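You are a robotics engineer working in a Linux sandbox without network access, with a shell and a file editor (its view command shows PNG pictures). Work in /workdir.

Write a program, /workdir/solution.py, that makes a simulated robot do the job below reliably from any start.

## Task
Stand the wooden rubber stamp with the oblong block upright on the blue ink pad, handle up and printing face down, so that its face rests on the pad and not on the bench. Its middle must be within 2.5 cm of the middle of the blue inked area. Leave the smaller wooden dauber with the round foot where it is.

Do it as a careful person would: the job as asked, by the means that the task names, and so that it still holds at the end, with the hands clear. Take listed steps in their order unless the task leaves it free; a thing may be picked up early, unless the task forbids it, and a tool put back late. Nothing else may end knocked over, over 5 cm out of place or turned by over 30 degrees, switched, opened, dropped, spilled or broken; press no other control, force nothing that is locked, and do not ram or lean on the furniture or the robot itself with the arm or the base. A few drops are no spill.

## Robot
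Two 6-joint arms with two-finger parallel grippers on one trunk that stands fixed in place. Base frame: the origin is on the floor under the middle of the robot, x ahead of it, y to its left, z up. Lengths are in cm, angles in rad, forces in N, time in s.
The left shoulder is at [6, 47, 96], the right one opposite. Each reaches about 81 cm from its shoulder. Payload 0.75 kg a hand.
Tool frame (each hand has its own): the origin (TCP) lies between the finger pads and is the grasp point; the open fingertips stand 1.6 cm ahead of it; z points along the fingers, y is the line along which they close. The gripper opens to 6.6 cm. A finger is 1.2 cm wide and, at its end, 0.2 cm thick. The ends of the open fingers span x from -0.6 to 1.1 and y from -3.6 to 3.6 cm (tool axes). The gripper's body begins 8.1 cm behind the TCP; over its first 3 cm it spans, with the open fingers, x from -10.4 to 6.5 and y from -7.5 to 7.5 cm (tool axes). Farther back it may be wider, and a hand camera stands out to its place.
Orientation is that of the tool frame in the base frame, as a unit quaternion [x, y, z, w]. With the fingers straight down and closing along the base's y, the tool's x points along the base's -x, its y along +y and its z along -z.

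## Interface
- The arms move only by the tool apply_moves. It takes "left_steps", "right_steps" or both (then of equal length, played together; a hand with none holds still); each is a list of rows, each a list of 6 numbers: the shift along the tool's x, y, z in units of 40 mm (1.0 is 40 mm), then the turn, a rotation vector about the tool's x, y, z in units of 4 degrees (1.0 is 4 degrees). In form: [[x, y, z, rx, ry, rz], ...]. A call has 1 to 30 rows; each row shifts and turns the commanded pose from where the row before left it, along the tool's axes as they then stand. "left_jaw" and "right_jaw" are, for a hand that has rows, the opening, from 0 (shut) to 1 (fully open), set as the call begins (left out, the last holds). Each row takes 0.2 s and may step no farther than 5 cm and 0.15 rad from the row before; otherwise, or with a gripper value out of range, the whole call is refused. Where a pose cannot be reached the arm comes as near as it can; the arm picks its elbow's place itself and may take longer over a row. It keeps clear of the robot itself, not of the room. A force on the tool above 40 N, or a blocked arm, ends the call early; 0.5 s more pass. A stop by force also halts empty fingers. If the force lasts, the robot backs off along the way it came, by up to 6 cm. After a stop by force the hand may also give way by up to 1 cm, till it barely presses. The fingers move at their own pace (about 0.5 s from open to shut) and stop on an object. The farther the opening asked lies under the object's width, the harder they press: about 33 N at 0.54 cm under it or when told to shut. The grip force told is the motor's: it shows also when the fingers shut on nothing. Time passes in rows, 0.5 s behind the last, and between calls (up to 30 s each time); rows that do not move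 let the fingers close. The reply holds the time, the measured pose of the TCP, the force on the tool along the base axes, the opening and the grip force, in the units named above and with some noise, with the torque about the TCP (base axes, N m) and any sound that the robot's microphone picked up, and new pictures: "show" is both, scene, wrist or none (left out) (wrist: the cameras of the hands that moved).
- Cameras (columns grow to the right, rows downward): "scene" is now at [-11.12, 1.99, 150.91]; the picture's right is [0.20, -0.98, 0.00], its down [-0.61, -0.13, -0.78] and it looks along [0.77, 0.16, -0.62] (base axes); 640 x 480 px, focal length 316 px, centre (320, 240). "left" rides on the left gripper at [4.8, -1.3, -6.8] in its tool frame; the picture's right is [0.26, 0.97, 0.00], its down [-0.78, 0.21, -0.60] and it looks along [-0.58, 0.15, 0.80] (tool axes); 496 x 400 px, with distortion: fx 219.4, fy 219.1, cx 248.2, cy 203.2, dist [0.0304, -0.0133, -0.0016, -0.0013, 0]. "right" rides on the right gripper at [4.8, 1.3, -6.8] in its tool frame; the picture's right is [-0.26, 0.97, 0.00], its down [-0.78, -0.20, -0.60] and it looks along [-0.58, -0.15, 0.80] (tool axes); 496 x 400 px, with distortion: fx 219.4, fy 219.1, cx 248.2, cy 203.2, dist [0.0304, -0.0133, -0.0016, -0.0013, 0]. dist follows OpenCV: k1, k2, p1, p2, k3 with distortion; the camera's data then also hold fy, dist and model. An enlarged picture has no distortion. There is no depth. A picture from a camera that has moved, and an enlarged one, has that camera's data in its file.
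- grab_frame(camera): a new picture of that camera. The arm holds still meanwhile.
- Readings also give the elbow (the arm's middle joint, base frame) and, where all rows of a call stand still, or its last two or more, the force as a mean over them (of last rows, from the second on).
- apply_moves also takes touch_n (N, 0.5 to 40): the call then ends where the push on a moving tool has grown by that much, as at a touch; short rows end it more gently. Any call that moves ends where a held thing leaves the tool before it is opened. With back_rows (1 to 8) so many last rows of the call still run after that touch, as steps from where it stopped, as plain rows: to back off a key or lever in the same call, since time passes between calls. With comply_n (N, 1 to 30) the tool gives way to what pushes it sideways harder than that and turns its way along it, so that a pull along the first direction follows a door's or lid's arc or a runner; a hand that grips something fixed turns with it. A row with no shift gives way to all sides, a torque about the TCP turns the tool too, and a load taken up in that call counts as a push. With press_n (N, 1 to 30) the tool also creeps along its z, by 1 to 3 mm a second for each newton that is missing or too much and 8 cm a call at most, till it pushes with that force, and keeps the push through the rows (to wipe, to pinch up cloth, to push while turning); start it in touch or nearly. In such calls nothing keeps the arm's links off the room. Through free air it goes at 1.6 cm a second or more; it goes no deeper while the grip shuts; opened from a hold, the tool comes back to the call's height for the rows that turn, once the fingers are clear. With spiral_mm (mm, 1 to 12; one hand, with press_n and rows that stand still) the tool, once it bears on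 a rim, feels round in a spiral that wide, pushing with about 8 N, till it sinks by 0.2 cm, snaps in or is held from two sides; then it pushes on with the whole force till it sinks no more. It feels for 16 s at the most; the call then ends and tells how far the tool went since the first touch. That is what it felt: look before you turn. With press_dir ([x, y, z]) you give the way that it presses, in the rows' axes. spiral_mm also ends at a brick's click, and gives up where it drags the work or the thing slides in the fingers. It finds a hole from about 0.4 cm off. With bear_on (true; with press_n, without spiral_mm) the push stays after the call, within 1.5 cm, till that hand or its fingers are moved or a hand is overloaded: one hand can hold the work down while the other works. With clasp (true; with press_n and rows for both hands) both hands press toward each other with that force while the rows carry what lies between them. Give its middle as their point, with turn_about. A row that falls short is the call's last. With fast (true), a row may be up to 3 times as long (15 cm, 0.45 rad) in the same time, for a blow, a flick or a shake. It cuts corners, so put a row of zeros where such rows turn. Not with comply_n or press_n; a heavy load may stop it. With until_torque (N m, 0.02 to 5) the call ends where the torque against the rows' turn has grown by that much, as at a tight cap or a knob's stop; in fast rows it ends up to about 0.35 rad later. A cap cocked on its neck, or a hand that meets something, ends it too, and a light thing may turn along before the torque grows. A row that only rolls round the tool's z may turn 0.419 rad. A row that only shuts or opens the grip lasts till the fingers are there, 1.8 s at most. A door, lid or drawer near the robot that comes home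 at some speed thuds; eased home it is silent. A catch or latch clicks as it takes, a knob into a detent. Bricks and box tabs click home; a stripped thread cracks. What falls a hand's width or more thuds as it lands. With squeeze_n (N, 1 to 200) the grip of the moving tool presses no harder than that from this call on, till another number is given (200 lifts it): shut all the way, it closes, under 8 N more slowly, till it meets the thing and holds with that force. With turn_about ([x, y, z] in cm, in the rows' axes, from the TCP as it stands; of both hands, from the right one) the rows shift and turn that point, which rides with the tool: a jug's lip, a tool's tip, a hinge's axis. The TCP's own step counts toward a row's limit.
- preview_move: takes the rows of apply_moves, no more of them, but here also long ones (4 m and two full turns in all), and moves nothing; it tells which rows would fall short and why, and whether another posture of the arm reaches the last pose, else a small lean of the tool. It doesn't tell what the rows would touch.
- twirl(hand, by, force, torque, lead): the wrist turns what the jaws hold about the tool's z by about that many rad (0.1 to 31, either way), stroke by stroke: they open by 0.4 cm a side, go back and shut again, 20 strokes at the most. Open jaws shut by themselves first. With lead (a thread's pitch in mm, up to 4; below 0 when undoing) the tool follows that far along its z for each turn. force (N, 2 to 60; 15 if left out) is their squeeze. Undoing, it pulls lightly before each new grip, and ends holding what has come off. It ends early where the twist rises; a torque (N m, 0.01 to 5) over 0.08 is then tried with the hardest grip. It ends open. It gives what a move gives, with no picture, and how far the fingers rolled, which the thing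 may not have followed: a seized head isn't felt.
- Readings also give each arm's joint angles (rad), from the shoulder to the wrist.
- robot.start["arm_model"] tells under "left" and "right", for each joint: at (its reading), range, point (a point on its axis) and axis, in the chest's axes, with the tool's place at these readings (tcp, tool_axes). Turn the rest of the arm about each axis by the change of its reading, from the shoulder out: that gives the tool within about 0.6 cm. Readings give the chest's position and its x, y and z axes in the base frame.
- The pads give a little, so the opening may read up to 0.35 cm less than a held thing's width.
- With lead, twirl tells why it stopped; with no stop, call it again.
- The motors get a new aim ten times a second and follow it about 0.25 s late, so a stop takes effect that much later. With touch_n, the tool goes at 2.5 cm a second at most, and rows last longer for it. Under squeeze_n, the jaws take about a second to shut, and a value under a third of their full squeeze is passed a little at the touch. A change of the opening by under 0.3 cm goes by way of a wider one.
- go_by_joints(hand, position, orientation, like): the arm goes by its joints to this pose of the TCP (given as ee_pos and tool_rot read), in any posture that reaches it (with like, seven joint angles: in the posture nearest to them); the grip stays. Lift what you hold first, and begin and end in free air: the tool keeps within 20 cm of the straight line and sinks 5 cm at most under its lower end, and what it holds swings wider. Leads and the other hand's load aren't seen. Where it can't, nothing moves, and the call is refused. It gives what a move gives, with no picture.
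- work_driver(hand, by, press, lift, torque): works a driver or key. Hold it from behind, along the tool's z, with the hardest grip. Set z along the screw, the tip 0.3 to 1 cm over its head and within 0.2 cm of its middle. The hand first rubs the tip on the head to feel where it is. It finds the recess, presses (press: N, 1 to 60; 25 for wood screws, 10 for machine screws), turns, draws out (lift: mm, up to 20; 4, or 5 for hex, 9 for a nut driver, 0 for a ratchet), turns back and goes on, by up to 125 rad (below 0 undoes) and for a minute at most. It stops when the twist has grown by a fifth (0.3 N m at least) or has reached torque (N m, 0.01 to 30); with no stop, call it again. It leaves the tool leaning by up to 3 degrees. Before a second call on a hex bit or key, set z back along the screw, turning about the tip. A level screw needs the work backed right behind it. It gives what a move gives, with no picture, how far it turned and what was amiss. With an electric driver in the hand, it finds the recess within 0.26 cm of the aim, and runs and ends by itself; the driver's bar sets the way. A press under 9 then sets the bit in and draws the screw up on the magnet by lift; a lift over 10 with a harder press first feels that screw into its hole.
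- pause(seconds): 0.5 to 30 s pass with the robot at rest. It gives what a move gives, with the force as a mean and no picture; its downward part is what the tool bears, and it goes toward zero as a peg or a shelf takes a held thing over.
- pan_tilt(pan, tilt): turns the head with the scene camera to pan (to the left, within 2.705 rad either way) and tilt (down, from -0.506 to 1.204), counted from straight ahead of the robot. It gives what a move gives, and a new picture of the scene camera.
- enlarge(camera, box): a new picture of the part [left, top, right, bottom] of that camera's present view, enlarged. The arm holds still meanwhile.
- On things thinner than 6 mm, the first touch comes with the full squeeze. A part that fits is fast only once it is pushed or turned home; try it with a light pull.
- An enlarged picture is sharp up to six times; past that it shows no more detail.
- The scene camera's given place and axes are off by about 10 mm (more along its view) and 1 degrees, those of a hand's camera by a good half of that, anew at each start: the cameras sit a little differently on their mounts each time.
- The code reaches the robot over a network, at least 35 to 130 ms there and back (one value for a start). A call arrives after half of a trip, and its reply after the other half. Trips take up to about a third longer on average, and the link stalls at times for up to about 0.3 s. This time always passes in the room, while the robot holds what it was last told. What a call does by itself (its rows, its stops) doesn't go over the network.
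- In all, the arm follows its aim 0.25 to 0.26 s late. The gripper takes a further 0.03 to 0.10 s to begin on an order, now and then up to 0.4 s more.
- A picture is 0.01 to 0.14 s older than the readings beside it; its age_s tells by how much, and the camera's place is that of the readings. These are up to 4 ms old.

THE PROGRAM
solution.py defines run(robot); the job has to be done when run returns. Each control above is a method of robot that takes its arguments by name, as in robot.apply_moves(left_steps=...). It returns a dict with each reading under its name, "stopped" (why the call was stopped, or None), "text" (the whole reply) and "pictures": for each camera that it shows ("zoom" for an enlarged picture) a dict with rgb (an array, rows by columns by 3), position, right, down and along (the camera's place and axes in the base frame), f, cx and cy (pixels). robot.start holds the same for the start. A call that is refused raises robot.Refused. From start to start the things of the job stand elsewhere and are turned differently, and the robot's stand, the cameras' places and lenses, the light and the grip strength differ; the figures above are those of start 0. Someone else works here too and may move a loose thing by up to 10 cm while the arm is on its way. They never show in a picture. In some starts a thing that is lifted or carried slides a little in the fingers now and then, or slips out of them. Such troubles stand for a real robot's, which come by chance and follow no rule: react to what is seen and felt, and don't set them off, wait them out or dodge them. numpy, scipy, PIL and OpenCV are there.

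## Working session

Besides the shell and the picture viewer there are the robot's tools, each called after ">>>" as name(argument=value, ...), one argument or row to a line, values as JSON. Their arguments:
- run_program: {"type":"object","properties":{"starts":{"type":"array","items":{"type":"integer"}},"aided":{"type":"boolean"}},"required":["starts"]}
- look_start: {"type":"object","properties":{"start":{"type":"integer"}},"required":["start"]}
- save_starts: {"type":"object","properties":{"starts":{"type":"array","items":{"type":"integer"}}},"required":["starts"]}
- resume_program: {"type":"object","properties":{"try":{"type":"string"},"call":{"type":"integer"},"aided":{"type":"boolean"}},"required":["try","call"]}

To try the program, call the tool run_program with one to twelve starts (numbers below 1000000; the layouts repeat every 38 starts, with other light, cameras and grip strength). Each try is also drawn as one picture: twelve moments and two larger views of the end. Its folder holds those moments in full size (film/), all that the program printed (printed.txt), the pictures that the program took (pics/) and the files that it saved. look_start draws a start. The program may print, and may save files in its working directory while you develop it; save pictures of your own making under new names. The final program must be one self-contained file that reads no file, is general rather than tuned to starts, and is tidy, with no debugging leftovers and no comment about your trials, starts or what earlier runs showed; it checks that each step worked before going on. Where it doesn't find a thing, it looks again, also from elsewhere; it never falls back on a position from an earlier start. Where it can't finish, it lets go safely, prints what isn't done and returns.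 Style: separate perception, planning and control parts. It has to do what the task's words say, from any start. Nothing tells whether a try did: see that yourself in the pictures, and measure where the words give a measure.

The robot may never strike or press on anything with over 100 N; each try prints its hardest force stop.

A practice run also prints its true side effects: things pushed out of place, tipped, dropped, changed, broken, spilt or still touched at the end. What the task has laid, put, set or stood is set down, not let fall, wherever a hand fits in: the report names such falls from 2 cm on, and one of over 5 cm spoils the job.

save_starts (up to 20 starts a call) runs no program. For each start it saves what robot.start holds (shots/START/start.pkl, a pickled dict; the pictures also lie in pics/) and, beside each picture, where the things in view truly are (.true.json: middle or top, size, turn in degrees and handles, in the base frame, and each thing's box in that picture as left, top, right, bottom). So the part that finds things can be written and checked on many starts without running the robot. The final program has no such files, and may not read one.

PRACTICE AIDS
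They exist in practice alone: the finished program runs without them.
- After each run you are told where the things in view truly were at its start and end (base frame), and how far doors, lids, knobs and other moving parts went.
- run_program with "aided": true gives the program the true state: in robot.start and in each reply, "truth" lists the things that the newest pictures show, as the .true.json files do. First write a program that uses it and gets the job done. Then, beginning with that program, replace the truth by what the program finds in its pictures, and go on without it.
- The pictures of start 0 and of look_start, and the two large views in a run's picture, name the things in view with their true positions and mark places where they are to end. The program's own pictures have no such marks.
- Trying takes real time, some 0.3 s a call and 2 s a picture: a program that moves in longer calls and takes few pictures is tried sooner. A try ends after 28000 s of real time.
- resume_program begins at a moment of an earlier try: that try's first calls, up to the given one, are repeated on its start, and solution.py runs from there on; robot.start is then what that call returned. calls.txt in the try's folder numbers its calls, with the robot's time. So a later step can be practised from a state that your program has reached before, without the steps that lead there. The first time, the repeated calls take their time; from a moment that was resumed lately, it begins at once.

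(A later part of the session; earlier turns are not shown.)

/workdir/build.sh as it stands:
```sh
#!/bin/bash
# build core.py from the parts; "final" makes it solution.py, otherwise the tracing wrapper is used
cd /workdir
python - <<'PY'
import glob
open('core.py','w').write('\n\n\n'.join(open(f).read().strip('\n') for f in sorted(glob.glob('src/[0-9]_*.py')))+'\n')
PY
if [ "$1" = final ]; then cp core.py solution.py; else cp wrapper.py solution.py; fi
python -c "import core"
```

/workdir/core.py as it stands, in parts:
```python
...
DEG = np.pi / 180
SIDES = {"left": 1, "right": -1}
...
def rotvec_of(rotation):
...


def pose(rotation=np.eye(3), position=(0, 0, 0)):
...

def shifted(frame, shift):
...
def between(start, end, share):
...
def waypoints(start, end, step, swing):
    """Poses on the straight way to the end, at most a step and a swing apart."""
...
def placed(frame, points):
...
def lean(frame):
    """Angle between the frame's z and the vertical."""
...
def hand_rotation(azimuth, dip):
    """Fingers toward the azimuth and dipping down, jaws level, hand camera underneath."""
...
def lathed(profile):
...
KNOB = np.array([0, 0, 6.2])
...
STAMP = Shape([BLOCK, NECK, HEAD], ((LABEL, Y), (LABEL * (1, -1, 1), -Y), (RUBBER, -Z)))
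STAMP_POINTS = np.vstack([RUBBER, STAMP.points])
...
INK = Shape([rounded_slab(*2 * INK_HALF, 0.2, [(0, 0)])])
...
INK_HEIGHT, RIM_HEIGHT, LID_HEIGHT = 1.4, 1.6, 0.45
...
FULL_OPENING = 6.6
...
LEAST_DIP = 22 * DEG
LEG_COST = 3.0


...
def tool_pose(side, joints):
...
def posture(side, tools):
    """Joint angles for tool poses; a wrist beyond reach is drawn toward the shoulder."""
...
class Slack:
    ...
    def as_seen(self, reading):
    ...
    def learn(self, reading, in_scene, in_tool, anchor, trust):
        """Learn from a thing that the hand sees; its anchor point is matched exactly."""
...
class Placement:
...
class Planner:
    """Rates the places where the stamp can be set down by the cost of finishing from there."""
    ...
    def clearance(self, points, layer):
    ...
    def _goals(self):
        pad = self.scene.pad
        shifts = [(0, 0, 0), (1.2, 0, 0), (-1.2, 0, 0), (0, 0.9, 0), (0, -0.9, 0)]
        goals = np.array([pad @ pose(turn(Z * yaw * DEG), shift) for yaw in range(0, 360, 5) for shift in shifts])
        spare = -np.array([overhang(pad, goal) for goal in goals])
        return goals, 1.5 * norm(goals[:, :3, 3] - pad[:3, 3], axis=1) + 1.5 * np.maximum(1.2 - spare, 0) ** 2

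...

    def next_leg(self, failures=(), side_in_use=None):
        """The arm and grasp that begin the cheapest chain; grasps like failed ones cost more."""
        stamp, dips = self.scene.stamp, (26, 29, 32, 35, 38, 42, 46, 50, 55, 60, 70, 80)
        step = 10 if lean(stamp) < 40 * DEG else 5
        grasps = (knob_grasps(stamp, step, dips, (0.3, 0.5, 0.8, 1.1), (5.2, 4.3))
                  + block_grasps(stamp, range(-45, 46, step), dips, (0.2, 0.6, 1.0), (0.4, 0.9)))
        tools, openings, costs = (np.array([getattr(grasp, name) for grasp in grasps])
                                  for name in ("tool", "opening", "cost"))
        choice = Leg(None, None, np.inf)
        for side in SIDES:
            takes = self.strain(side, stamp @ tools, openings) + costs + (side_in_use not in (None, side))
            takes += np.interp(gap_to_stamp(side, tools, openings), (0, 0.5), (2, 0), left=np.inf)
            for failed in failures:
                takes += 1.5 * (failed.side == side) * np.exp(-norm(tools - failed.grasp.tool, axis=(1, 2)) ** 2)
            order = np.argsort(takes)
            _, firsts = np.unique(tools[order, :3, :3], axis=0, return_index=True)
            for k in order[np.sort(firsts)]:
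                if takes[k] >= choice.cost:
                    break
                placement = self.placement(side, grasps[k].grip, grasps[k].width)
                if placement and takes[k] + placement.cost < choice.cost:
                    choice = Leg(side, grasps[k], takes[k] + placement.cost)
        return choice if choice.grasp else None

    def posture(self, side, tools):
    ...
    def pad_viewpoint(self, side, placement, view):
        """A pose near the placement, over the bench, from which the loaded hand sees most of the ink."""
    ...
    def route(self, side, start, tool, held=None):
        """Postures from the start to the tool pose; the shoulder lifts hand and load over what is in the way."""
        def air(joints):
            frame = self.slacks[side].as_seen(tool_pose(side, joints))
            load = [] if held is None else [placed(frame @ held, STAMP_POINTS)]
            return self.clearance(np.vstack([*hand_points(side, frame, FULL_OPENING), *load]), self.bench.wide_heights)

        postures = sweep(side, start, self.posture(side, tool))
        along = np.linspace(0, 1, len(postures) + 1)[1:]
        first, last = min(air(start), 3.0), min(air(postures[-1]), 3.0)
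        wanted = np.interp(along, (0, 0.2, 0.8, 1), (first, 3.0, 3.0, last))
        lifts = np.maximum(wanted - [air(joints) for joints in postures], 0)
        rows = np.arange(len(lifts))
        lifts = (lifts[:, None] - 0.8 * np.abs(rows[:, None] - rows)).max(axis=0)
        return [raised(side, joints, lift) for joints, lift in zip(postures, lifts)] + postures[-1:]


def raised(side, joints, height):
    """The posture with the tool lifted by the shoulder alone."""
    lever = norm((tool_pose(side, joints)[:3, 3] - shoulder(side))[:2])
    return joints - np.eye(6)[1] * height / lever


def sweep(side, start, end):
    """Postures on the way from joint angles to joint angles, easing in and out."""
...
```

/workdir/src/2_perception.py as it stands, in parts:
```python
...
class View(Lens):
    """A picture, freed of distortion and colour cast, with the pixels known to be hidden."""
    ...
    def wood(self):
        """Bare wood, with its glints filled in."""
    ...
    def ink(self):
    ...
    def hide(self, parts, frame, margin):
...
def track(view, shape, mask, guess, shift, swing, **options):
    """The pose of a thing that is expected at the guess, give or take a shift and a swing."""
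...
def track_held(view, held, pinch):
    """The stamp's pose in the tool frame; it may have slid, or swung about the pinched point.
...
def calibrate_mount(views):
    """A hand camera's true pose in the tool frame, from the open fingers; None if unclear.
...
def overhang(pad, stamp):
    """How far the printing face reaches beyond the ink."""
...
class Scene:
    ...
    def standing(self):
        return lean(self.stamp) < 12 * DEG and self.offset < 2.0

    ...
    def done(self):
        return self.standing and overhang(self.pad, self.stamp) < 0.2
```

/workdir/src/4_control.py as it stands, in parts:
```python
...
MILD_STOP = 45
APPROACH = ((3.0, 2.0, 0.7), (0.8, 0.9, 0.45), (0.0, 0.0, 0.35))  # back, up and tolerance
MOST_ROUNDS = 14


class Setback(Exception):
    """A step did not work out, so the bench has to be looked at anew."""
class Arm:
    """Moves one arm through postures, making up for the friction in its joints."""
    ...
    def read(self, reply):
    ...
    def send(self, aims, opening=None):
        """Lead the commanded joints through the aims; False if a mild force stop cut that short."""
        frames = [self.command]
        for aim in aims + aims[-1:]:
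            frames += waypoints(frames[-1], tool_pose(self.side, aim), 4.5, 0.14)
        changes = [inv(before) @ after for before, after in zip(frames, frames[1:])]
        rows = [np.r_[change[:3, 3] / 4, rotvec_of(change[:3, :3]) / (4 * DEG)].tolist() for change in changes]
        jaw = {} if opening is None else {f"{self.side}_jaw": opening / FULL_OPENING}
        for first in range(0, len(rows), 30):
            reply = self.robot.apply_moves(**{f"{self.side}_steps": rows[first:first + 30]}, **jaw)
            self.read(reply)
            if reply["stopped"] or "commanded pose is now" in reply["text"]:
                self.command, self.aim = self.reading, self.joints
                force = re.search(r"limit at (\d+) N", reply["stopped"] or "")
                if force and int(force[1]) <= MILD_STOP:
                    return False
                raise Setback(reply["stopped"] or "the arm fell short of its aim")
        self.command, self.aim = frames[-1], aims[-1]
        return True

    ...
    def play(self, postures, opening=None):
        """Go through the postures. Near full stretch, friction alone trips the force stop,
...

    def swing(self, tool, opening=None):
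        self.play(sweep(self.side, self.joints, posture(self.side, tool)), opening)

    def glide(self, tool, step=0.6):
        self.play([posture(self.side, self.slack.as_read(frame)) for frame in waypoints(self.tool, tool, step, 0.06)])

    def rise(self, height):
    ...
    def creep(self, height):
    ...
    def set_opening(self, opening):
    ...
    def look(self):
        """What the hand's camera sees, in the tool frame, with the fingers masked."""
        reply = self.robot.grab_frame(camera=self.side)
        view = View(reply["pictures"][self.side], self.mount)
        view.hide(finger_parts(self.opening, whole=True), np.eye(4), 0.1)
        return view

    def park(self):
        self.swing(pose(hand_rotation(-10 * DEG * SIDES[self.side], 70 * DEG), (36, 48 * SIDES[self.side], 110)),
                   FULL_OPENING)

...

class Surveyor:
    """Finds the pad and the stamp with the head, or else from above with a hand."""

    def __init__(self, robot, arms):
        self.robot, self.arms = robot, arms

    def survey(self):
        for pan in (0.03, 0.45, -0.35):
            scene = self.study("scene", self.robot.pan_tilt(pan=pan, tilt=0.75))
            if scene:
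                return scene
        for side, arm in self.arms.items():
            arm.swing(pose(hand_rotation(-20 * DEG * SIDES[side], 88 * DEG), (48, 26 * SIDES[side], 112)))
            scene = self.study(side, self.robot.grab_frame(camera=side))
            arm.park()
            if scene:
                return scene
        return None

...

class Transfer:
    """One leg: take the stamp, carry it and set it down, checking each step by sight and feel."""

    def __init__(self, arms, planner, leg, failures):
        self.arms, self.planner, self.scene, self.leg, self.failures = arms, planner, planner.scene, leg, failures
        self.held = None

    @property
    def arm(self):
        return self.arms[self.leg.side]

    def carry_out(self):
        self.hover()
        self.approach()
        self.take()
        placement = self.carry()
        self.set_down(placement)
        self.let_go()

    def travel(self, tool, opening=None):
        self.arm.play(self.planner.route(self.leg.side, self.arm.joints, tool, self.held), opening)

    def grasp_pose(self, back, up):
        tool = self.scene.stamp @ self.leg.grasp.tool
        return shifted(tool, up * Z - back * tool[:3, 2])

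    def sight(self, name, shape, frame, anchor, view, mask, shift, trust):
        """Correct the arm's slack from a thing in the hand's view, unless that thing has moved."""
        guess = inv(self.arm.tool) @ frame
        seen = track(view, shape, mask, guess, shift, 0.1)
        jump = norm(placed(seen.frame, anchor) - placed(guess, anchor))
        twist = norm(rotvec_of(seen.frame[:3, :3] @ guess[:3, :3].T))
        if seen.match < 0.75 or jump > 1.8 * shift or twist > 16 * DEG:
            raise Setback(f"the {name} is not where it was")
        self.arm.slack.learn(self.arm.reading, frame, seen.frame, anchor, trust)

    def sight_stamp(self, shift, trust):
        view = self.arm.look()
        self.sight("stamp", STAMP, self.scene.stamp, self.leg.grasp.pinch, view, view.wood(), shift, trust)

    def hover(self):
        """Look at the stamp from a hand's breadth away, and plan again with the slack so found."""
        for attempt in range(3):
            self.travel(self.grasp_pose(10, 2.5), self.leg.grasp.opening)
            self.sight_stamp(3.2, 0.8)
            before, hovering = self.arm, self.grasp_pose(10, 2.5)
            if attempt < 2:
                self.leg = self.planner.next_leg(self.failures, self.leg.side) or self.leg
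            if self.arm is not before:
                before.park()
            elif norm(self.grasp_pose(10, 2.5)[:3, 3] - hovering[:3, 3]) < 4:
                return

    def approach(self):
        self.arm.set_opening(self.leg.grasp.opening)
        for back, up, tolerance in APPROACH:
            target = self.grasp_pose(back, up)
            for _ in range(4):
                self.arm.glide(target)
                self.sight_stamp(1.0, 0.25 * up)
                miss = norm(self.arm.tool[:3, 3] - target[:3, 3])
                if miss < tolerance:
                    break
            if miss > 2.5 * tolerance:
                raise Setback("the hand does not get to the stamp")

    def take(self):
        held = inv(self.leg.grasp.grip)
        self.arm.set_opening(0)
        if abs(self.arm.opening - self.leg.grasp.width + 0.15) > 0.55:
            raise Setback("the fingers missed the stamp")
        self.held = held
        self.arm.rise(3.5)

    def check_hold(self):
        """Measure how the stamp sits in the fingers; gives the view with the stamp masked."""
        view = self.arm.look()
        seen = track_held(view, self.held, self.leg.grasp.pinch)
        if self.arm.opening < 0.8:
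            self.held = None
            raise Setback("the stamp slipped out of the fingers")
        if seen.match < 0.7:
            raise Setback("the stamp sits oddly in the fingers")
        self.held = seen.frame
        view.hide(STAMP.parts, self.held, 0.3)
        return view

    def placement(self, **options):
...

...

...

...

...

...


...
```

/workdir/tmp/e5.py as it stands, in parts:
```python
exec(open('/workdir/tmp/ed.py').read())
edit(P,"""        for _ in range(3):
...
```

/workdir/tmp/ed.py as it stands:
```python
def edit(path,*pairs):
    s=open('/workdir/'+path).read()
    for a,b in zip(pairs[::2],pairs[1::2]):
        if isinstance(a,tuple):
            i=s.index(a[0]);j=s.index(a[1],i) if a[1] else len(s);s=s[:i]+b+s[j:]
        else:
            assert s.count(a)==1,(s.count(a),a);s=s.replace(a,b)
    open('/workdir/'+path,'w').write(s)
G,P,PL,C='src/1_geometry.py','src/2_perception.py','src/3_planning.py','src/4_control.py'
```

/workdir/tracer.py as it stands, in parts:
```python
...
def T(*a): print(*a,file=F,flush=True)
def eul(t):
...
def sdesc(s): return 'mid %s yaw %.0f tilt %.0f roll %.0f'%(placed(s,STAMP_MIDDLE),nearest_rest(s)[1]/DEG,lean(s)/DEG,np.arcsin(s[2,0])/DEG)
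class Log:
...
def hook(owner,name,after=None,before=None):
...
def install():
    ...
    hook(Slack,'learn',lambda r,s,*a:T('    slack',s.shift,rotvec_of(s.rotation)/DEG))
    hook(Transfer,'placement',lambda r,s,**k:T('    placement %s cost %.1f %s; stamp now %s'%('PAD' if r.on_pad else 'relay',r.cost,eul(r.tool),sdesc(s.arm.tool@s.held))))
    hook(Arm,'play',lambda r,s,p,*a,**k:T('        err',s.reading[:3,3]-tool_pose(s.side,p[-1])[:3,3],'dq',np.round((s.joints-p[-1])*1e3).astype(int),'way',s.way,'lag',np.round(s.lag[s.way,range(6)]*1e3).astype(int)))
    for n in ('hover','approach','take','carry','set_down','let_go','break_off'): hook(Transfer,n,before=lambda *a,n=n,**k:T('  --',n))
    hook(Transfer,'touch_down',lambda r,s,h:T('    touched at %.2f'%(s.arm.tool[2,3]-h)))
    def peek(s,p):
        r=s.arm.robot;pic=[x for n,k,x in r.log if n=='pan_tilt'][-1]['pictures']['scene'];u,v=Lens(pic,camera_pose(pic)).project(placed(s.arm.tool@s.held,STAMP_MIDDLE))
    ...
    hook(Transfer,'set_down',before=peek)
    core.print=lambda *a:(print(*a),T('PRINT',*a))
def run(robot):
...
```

View /workdir/tmp/b.png

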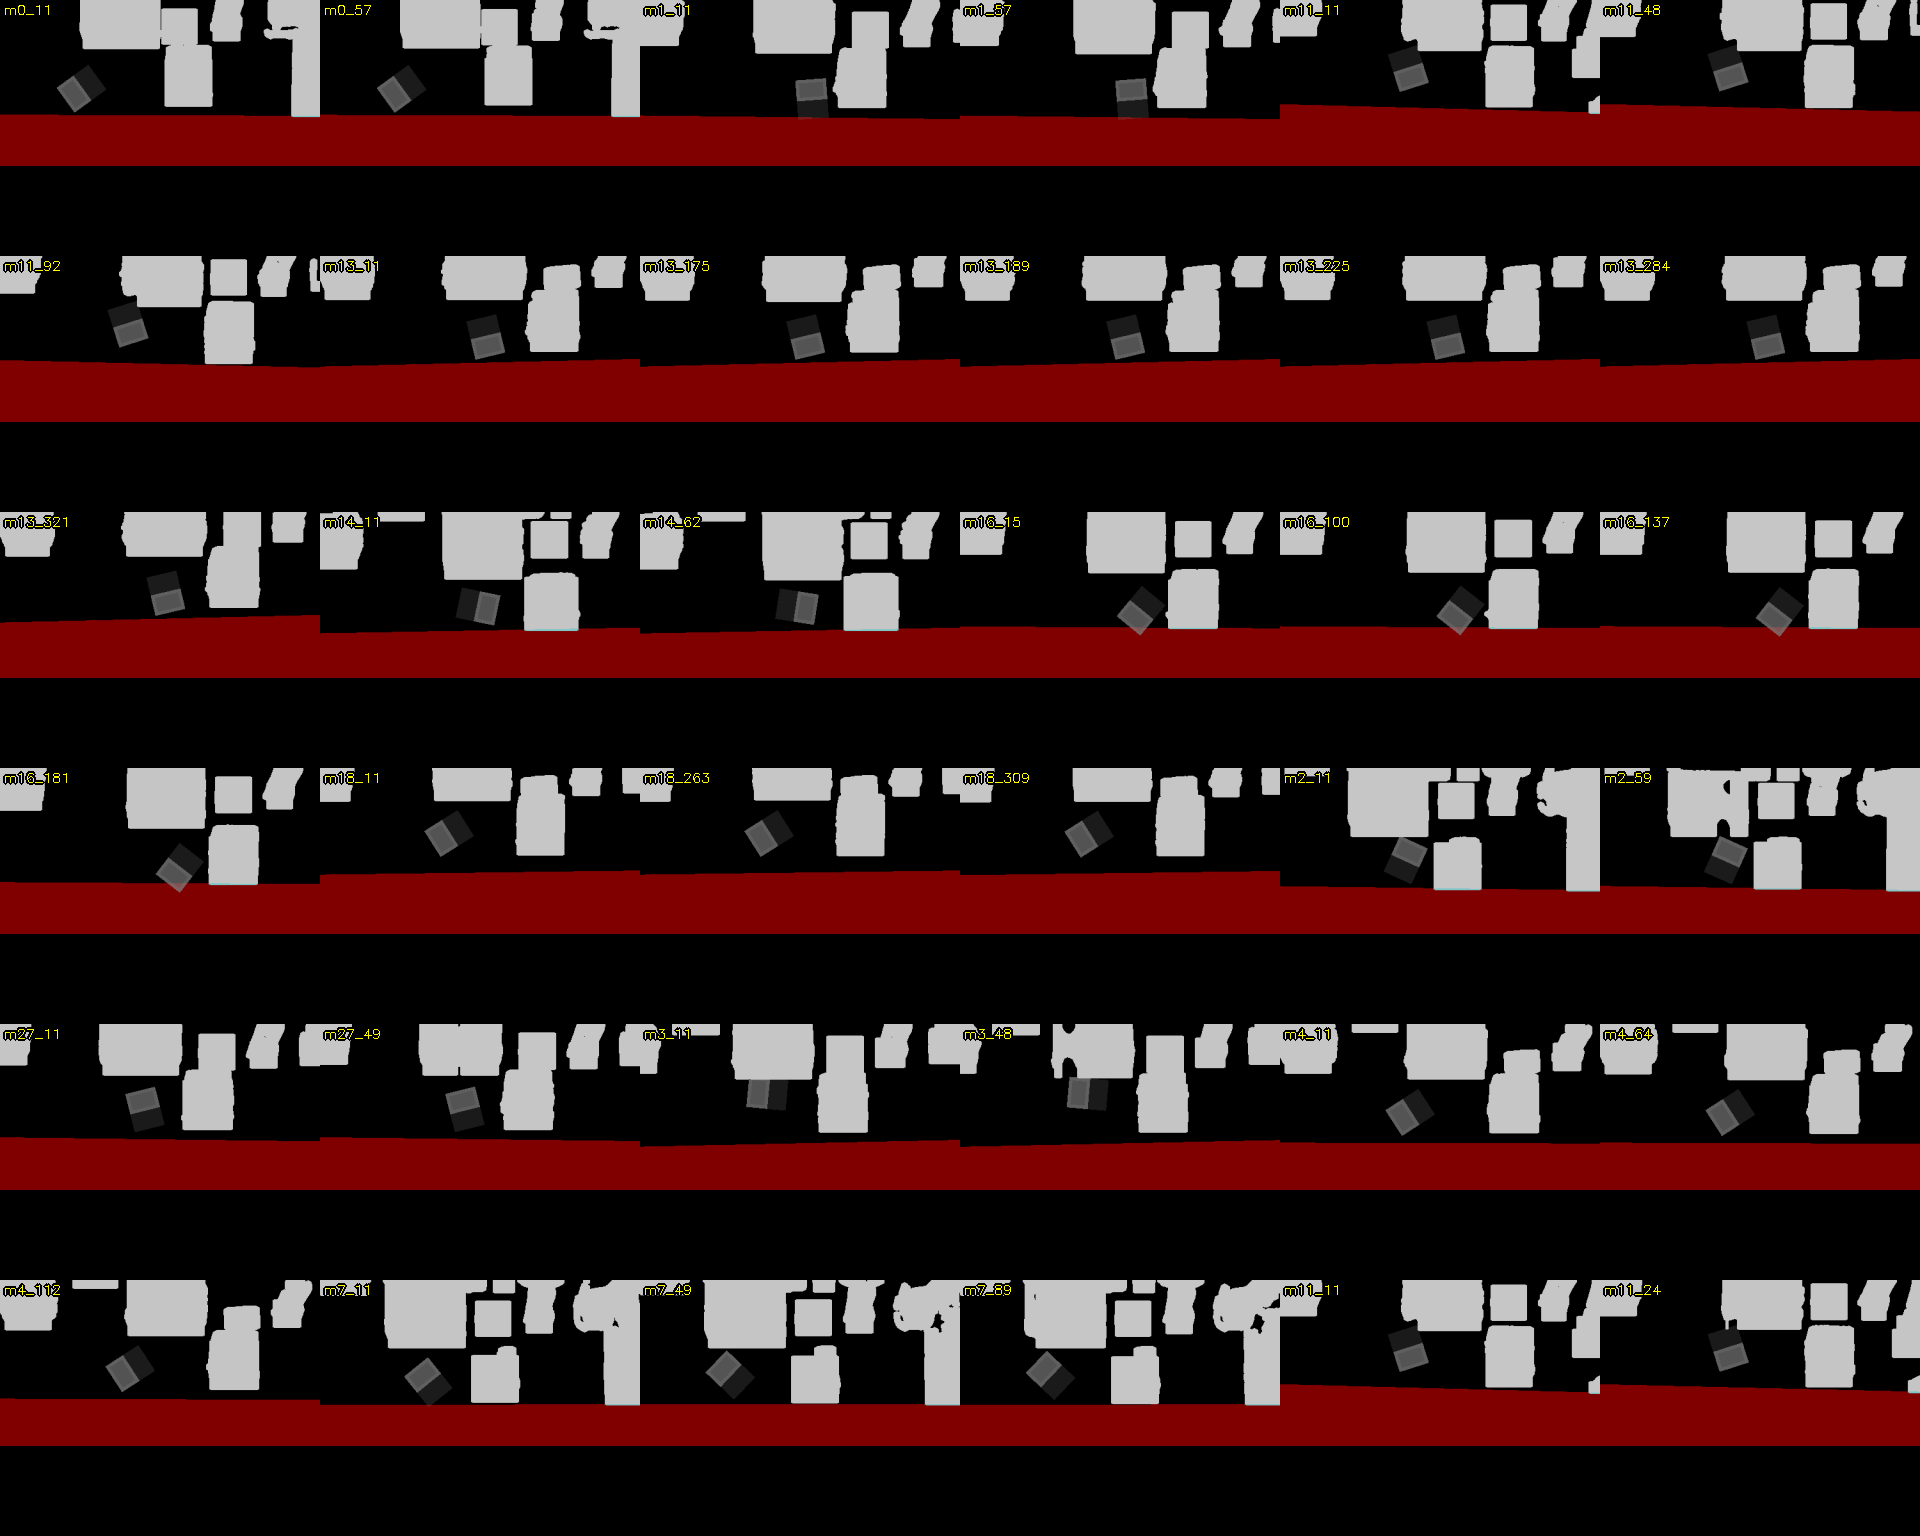

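```bash
cd /workdir && cat > tmp/e6.py <<'E'
exec(open('/workdir/tmp/ed.py').read())
edit(P,"self.offset < 2.0","self.offset < 2.1",
"return self.standing and overhang(self.pad, self.stamp) < 0.2","return self.standing and self.offset < 1.7 and overhang(self.pad, self.stamp) < 0.2")
edit(PL,"LEG_COST = 3.0\n","LEG_COST = 3.5\nHEADWAY = 3.5\n",
"return goals, 1.5 * norm(goals[:, :3, 3] - pad[:3, 3], axis=1) + 1.5 * np.maximum","return goals, 2 * norm(goals[:, :3, 3] - pad[:3, 3], axis=1) + 2 * np.maximum",
"    def next_leg(self",'''    def placement_as_held(self, leg, held, near):
        """The best placement for the present hold. A stamp that has swung in the fingers may have to be
        set down askew: slightly so on the pad, or as far as need be on the bare bench."""
        swing = norm(rotvec_of(held[:3, :3] @ leg.grasp.grip[:3, :3])) / DEG
        options = []
        for askew in (0, 7, 20, swing) if swing > 7 else (0,):
            grip = between(inv(held), leg.grasp.grip, askew / max(swing, 7))
            option = self.placement(leg.side, grip, leg.grasp.width, near, (True, False) if askew <= 7 else (False,))
            if option:
                level = self.bench.level + INK_HEIGHT * option.on_pad
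                air = placed(option.tool @ held, STAMP_POINTS)[:, 2].min() - level
                options.append(Placement(shifted(option.tool, -air * Z), option.on_pad, option.cost + askew / 5))
        return min(options, key=lambda option: option.cost, default=None)

    def next_leg(self''',
("        first, last = min(air(start)","        lifts = np.maximum"),"""        first, last = min(air(start), HEADWAY), min(air(postures[-1]), HEADWAY)
        wanted = np.interp(along, (0, 0.2, 0.8, 1), (first, HEADWAY, HEADWAY, last))
""",
"def raised(side",'''def raised(side''',
"""for joints, lift in zip(postures, lifts)] + postures[-1:]
""",'''for joints, lift in zip(postures, lifts)] + postures[-1:]

    def safe_stretch(self, side, postures):
        """The start of a route, short enough that a stamp which swings down can't drag anything far."""
        tips = np.array([self.slacks[side].as_seen(tool_pose(side, joints))[:3, 3] for joints in postures])
        exposed = self.clearance(tips[:, None] + lathed([(-7.5, 0), (-7.0, 4)]), self.bench.wide_heights) < 0
        dragged = np.cumsum(norm(np.diff(tips[:, :2], axis=0), axis=1) * exposed[1:])
        return postures[:max(np.searchsorted(dragged, 4.0) + 1, 2)]
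''')
edit(C,"""            reply = self.robot.apply_moves(**{f"{self.side}_steps": rows[first:first + 30]}, **jaw)
""","""            try:
                reply = self.robot.apply_moves(**{f"{self.side}_steps": rows[first:first + 30]}, **jaw)
            except self.robot.Refused as refusal:
                self.command = frames[first]
                raise Setback(f"a move was refused ({refusal})") from refusal
""",
("    def park(self)","class Surveyor"),'''    def hold_high(self, azimuth, dip, position):
        """Swing the open hand to a pose well above the bench, given as for the left arm."""
        sign = SIDES[self.side]
        tool = pose(hand_rotation(sign * azimuth * DEG, dip * DEG), np.multiply(position, (1, sign, 1)))
        for _ in range(2):
            with suppress(Setback):
                self.play(sweep(self.side, self.joints, posture(self.side, tool)), FULL_OPENING)
                return

    def park(self):
        self.hold_high(-10, 70, (36, 48, 110))

    def calibrate(self):
        """Find how the camera sits on the hand, from the fingers against changing backgrounds."""
        views = [View(self.robot.start["pictures"][self.side], self.mount)]
        for azimuth, dip, x, y in ((-25, 78, 42, 32), (-10, 70, 38, 46), (-30, 85, 48, 26), (-5, 80, 48, 40),
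                                   (0, 88, 50, 50), (-45, 75, 46, 20)):
            self.hold_high(azimuth, dip, (x, y, 110))
            views.append(self.look())
            mount = calibrate_mount(views) if len(views) > 2 else None
            if mount is not None:
                self.mount = mount
                return


''',
("    def swing(self","    def glide(self"),"",
"arm.swing(pose(hand_rotation(-20 * DEG * SIDES[side], 88 * DEG), (48, 26 * SIDES[side], 112)))","arm.hold_high(-20, 88, (48, 26, 112))",
("class Transfer:",None),'''class Transfer:
    """One leg: take the stamp, carry it and set it down, checking each step by sight and feel."""

    def __init__(self, arms, planner, leg, failures):
        self.arms, self.planner, self.scene, self.leg, self.failures = arms, planner, planner.scene, leg, failures
        self.held = None

    @property
    def arm(self):
        return self.arms[self.leg.side]

    def carry_out(self):
        self.hover()
        self.approach()
        self.take()
        self.set_down(self.carry())
        self.let_go()

    def grasp_pose(self, back, up):
        tool = self.scene.stamp @ self.leg.grasp.tool
        return shifted(tool, up * Z - back * tool[:3, 2])

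    def sight(self, view, shape, mask, frame, anchor, shift, trust):
        """Correct the arm's slack from a thing in the hand's view; False if it isn't where it was."""
        guess = inv(self.arm.tool) @ frame
        seen = track(view, shape, mask, guess, shift, 0.035 * shift)
        jump = norm(placed(seen.frame, anchor) - placed(guess, anchor))
        twist = norm(rotvec_of(seen.frame[:3, :3] @ guess[:3, :3].T))
        if seen.match < 0.62 or jump > 1.8 * shift or twist > 16 * DEG:
            return False
        self.arm.slack.learn(self.arm.reading, frame, seen.frame, anchor, trust)
        return True

    def sight_stamp(self, shift, trust):
        view = self.arm.look()
        if not self.sight(view, STAMP, view.wood(), self.scene.stamp, self.leg.grasp.pinch, shift, trust):
            raise Setback("the stamp is not where it was")

    def hover(self):
        """Look at the stamp from a hand's breadth away, and plan again with the slack so found."""
        for attempt in range(3):
            arm, hovering = self.arm, self.grasp_pose(*HOVER)
            arm.play(self.planner.route(arm.side, arm.joints, hovering), self.leg.grasp.opening)
            self.sight_stamp(3.2, 0.8)
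            if attempt < 2:
                self.leg = self.planner.next_leg(self.failures, arm.side) or self.leg
            if self.arm is not arm:
                arm.park()
            elif norm(self.grasp_pose(*HOVER)[:3, 3] - hovering[:3, 3]) < 4:
                return

    def approach(self):
        self.arm.set_opening(self.leg.grasp.opening)
        for back, up, tolerance in APPROACH:
            target = self.grasp_pose(back, up)
            for _ in range(4):
                self.arm.glide(target)
                self.sight_stamp(1.0 + 0.15 * back, 0.25 * up)
                miss = norm(self.arm.tool[:3, 3] - target[:3, 3])
                if miss < tolerance:
                    break
            if miss > 2.5 * tolerance:
                raise Setback("the hand does not get to the stamp")

    def take(self):
        self.arm.set_opening(0)
        if abs(self.arm.opening - self.leg.grasp.width + 0.15) > 0.55:
            raise Setback("the fingers missed the stamp")
        self.held = inv(self.leg.grasp.grip)
        self.arm.rise(HEADWAY)

    def check_hold(self):
        """Measure how the stamp sits in the fingers; gives the view with the stamp masked."""
        view = self.arm.look()
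        if self.arm.opening < EMPTY_OPENING:
            raise Setback("the stamp slipped out of the fingers")
        seen = track_held(view, self.held, self.leg.grasp.pinch)
        if seen.match < 0.62:
            raise Setback("the stamp sits oddly in the fingers")
        self.held = seen.frame
        view.hide(STAMP.parts, self.held, 0.3)
        return view

    def haul(self, tool):
        """Carry the stamp a stretch toward the tool pose; True if that was the whole way."""
        route = self.planner.route(self.leg.side, self.arm.joints, tool, self.held)
        stretch = self.planner.safe_stretch(self.leg.side, route)
        self.arm.play(stretch)
        return len(stretch) == len(route)

    def carry(self):
        """Bring the stamp over its place, till it hangs there as it is to rest; gives the tool's pose at rest."""
        tool, pad_seen, arrivals = None, False, 0
        for _ in range(40):
            view = self.check_hold()
            if arrivals and placement.on_pad and not pad_seen:
                if not self.sight(view, INK, view.ink(), self.scene.pad, np.zeros(3), 2.5, 0.7):
                    raise Setback("the pad is not where it was")
                pad_seen, arrivals = True, 0
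            placement = self.planner.placement_as_held(self.leg, self.held, tool)
            if placement is None:
                raise Setback("no place is within reach with this hold")
            tool = placement.tool
            target = shifted(tool, 2.5 * Z)
            if placement.on_pad and not pad_seen:
                target = self.planner.pad_viewpoint(self.leg.side, placement, view)
            elif len(waypoints(self.arm.tool, target, 0.5 + 0.3 * arrivals, (4 + arrivals) * DEG)) == 1:
                return tool
            arrivals = arrivals + 1 if self.haul(target) else 0
        raise Setback("the stamp does not get to its place")

    def set_down(self, tool):
        for height in (1.7, 1.1):
            self.arm.glide(shifted(tool, height * Z), 0.3)
        self.touch_down(tool[2, 3])

    def touch_down(self, height):
        """Sink in small steps till the arm stops following; that is expected with the tool at the height."""
        arm, shortfall = self.arm, 0.0
        while shortfall < (0.4 if arm.tool[2, 3] < height + 0.8 else 1.0):
            before = arm.tool[2, 3]
            if before < height - 2.5:
                break
            arm.creep(-0.3)
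            shortfall = max(0.0, shortfall + 0.26 - (before - arm.tool[2, 3]))
        arm.creep(shortfall)

    def let_go(self):
        arm = self.arm
        upright = self.held is not None and lean(arm.tool @ self.held) < 40 * DEG
        arm.set_opening(FULL_OPENING if upright else self.leg.grasp.opening)
        self.held = None
        arm.rise(2.5)
        arm.glide(shifted(arm.tool, 4 * Z - 4 * arm.tool[:3, 2]), 1.2)

    def break_off(self):
        """Put down what is held, on a bare spot if one is in reach, and lift the hand clear."""
        arm, grasp = self.arm, self.leg.grasp
        if self.held is not None and arm.opening > EMPTY_OPENING:
            spot = self.planner.placement(arm.side, grasp.grip, grasp.width, arm.tool, on_pad=(False,))
            with suppress(Setback):
                arm.rise(1.5)
                if spot:
                    arm.play(self.planner.route(arm.side, arm.joints, self.at_rest(spot.tool, 2.5), self.held))
            with suppress(Setback):
                self.set_down(self.at_rest(arm.tool))
        for _ in range(3):
            with suppress(Setback):
                self.let_go()
                return

    def at_rest(self, tool, air=0.0):
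        """The tool pose, raised or lowered till the held stamp has so much air under it."""
        air -= self.planner.clearance(placed(tool @ self.held, STAMP_POINTS), self.scene.bench.heights)
        return shifted(tool, air * Z)


def run(robot):
    arms = {side: Arm(robot, side) for side in SIDES}
    slacks = {side: arm.slack for side, arm in arms.items()}
    surveyor = Surveyor(robot, arms)
    for arm in arms.values():
        arm.calibrate()
        arm.park()
    scene, failures, touch_ups = surveyor.survey(), [], 0
    for _ in range(MOST_ROUNDS):
        if scene is None or scene.done or (scene.standing and touch_ups == MOST_TOUCH_UPS):
            break
        touch_ups += scene.standing
        planner = Planner(scene, slacks)
        leg = planner.next_leg(failures)
        if leg is None:
            break
        transfer = Transfer(arms, planner, leg, failures)
        try:
            transfer.carry_out()
        except Setback as setback:
            print(f"Starting over: {setback}.")
            transfer.break_off()
        transfer.arm.park()
        before, scene = scene, surveyor.survey()
        unmoved = scene and norm(placed(scene.stamp, KNOB) - placed(before.stamp, KNOB)) < 1.5
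        failures = failures + [transfer.leg] if unmoved else []
    if scene is None:
        print("Not done: the stamp or the ink pad is nowhere to be seen.")
    elif scene.standing:
        print(f"Done: the stamp stands on the pad, {scene.offset:.1f} cm from the middle of the ink.")
    else:
        print("Not done: the stamp could not be stood on the middle of the ink pad.")
''',
"MOST_ROUNDS = 14\n","MOST_ROUNDS, MOST_TOUCH_UPS = 14, 2\n",
"APPROACH = (","EMPTY_OPENING = 0.8\nHOVER = (10.0, 1.0)  # back along the fingers and up\nAPPROACH = (",
"""        view = View(reply["pictures"][self.side], self.mount)
        view.hide(""","""        self.read(reply)
        view = View(reply["pictures"][self.side], self.mount)
        view.hide(""")
edit('tracer.py',("    hook(Transfer,'placement'","    hook(Arm,'play'"),"""    hook(Planner,'placement_as_held',lambda r,s,*a:T('    placement',r and '%s cost %.1f %s; stamp %s'%('PAD' if r.on_pad else 'relay',r.cost,eul(r.tool),sdesc(r.tool@a[1]))))
""",("    def peek(","    core.print="),"")
E
python tmp/e6.py; ./build.sh; python - <<'E'
import pickle
log=pickle.load(open('/workdir/runs/009_start18/log.pkl','rb'))
print([list(r) for n,k,r in log if n=='grab_frame'][0])
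print([r['text'] for n,k,r in log if n=='apply_moves' and r['stopped']][0])
E
```

```text
['stopped', 'text', 'taken', 'truth', 'pictures']
clock: 39.6
left_ee_pos: [35.68, 47.98, 110.01]
left_tool_rot: [0.083, 0.981, -0.015, 0.175]
left_ft_force: [4.5, -0.6, 5.1]
left_torque: [0.0, 0.42, 0.01]
left_gripper_width: 6.6
left_finger_force: 0.0
left_joint angles: [-0.093, -0.422, 0.0, 1.895, 0.093, 1.33, -0.269]
left_elbow: [-0.79, 46.41, 125.79]
right_ee_pos: [66.46, -4.55, 89.94]
right_tool_rot: [-0.152, 0.888, 0.079, 0.427]
right_ft_force: [-16.6, -15.8, -1.9]
right_torque: [0.14, -0.27, 0.15]
right_gripper_width: 4.2
right_finger_force: 0.0
right_joint angles: [0.681, 1.059, 0.0, 0.616, -0.435, 0.642, 0.578]
right_elbow: [28.61, -28.68, 105.49]
right joints allow a turn about the tool's z of: [2.443, -3.491]
chest position: [-0.0, -0.01, 95.99]
chest axes: [[1.0, 0.0, 0.0], [0.0, 1.0, 0.0], [0.0, 0.0, 1.0]]
head pan, tilt: [0.031, 0.749]
stops so far: 1, the hardest at 40 N
stopped in row 5 (right hand): the force on the tool passed its limit at 40 N (the readings are from after the stop); the commanded pose is now the measured one
```

```bash
cd /workdir && cat > tmp/e7.py <<'E'
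exec(open('/workdir/tmp/ed.py').read())
edit(C,"""        self.read(reply)
        view = View(reply""","""        view = View(reply""",
"tool, pad_seen, arrivals = None, False, 0","placement, pad_seen, arrivals = None, False, 0",
"self.held, tool)\n            if placement is None","self.held, placement and placement.tool)\n            if placement is None",
"""            tool = placement.tool
            target = shifted(tool, 2.5 * Z)""","""            target = shifted(placement.tool, 2.5 * Z)""",
"                return tool\n","                return placement.tool\n")
E
python tmp/e7.py && ./build.sh && sed -n '/def carry(self)/,/def set_down/p' core.py
```

```text
    def carry(self):
        """Bring the stamp over its place, till it hangs there as it is to rest; gives the tool's pose at rest."""
        placement, pad_seen, arrivals = None, False, 0
        for _ in range(40):
            view = self.check_hold()
            if arrivals and placement.on_pad and not pad_seen:
                if not self.sight(view, INK, view.ink(), self.scene.pad, np.zeros(3), 2.5, 0.7):
                    raise Setback("the pad is not where it was")
                pad_seen, arrivals = True, 0
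            placement = self.planner.placement_as_held(self.leg, self.held, placement and placement.tool)
            if placement is None:
                raise Setback("no place is within reach with this hold")
            target = shifted(placement.tool, 2.5 * Z)
            if placement.on_pad and not pad_seen:
                target = self.planner.pad_viewpoint(self.leg.side, placement, view)
            elif len(waypoints(self.arm.tool, target, 0.5 + 0.3 * arrivals, (4 + arrivals) * DEG)) == 1:
                return placement.tool
            arrivals = arrivals + 1 if self.haul(target) else 0
        raise Setback("the stamp does not get to its place")

    def set_down(self, tool):
```

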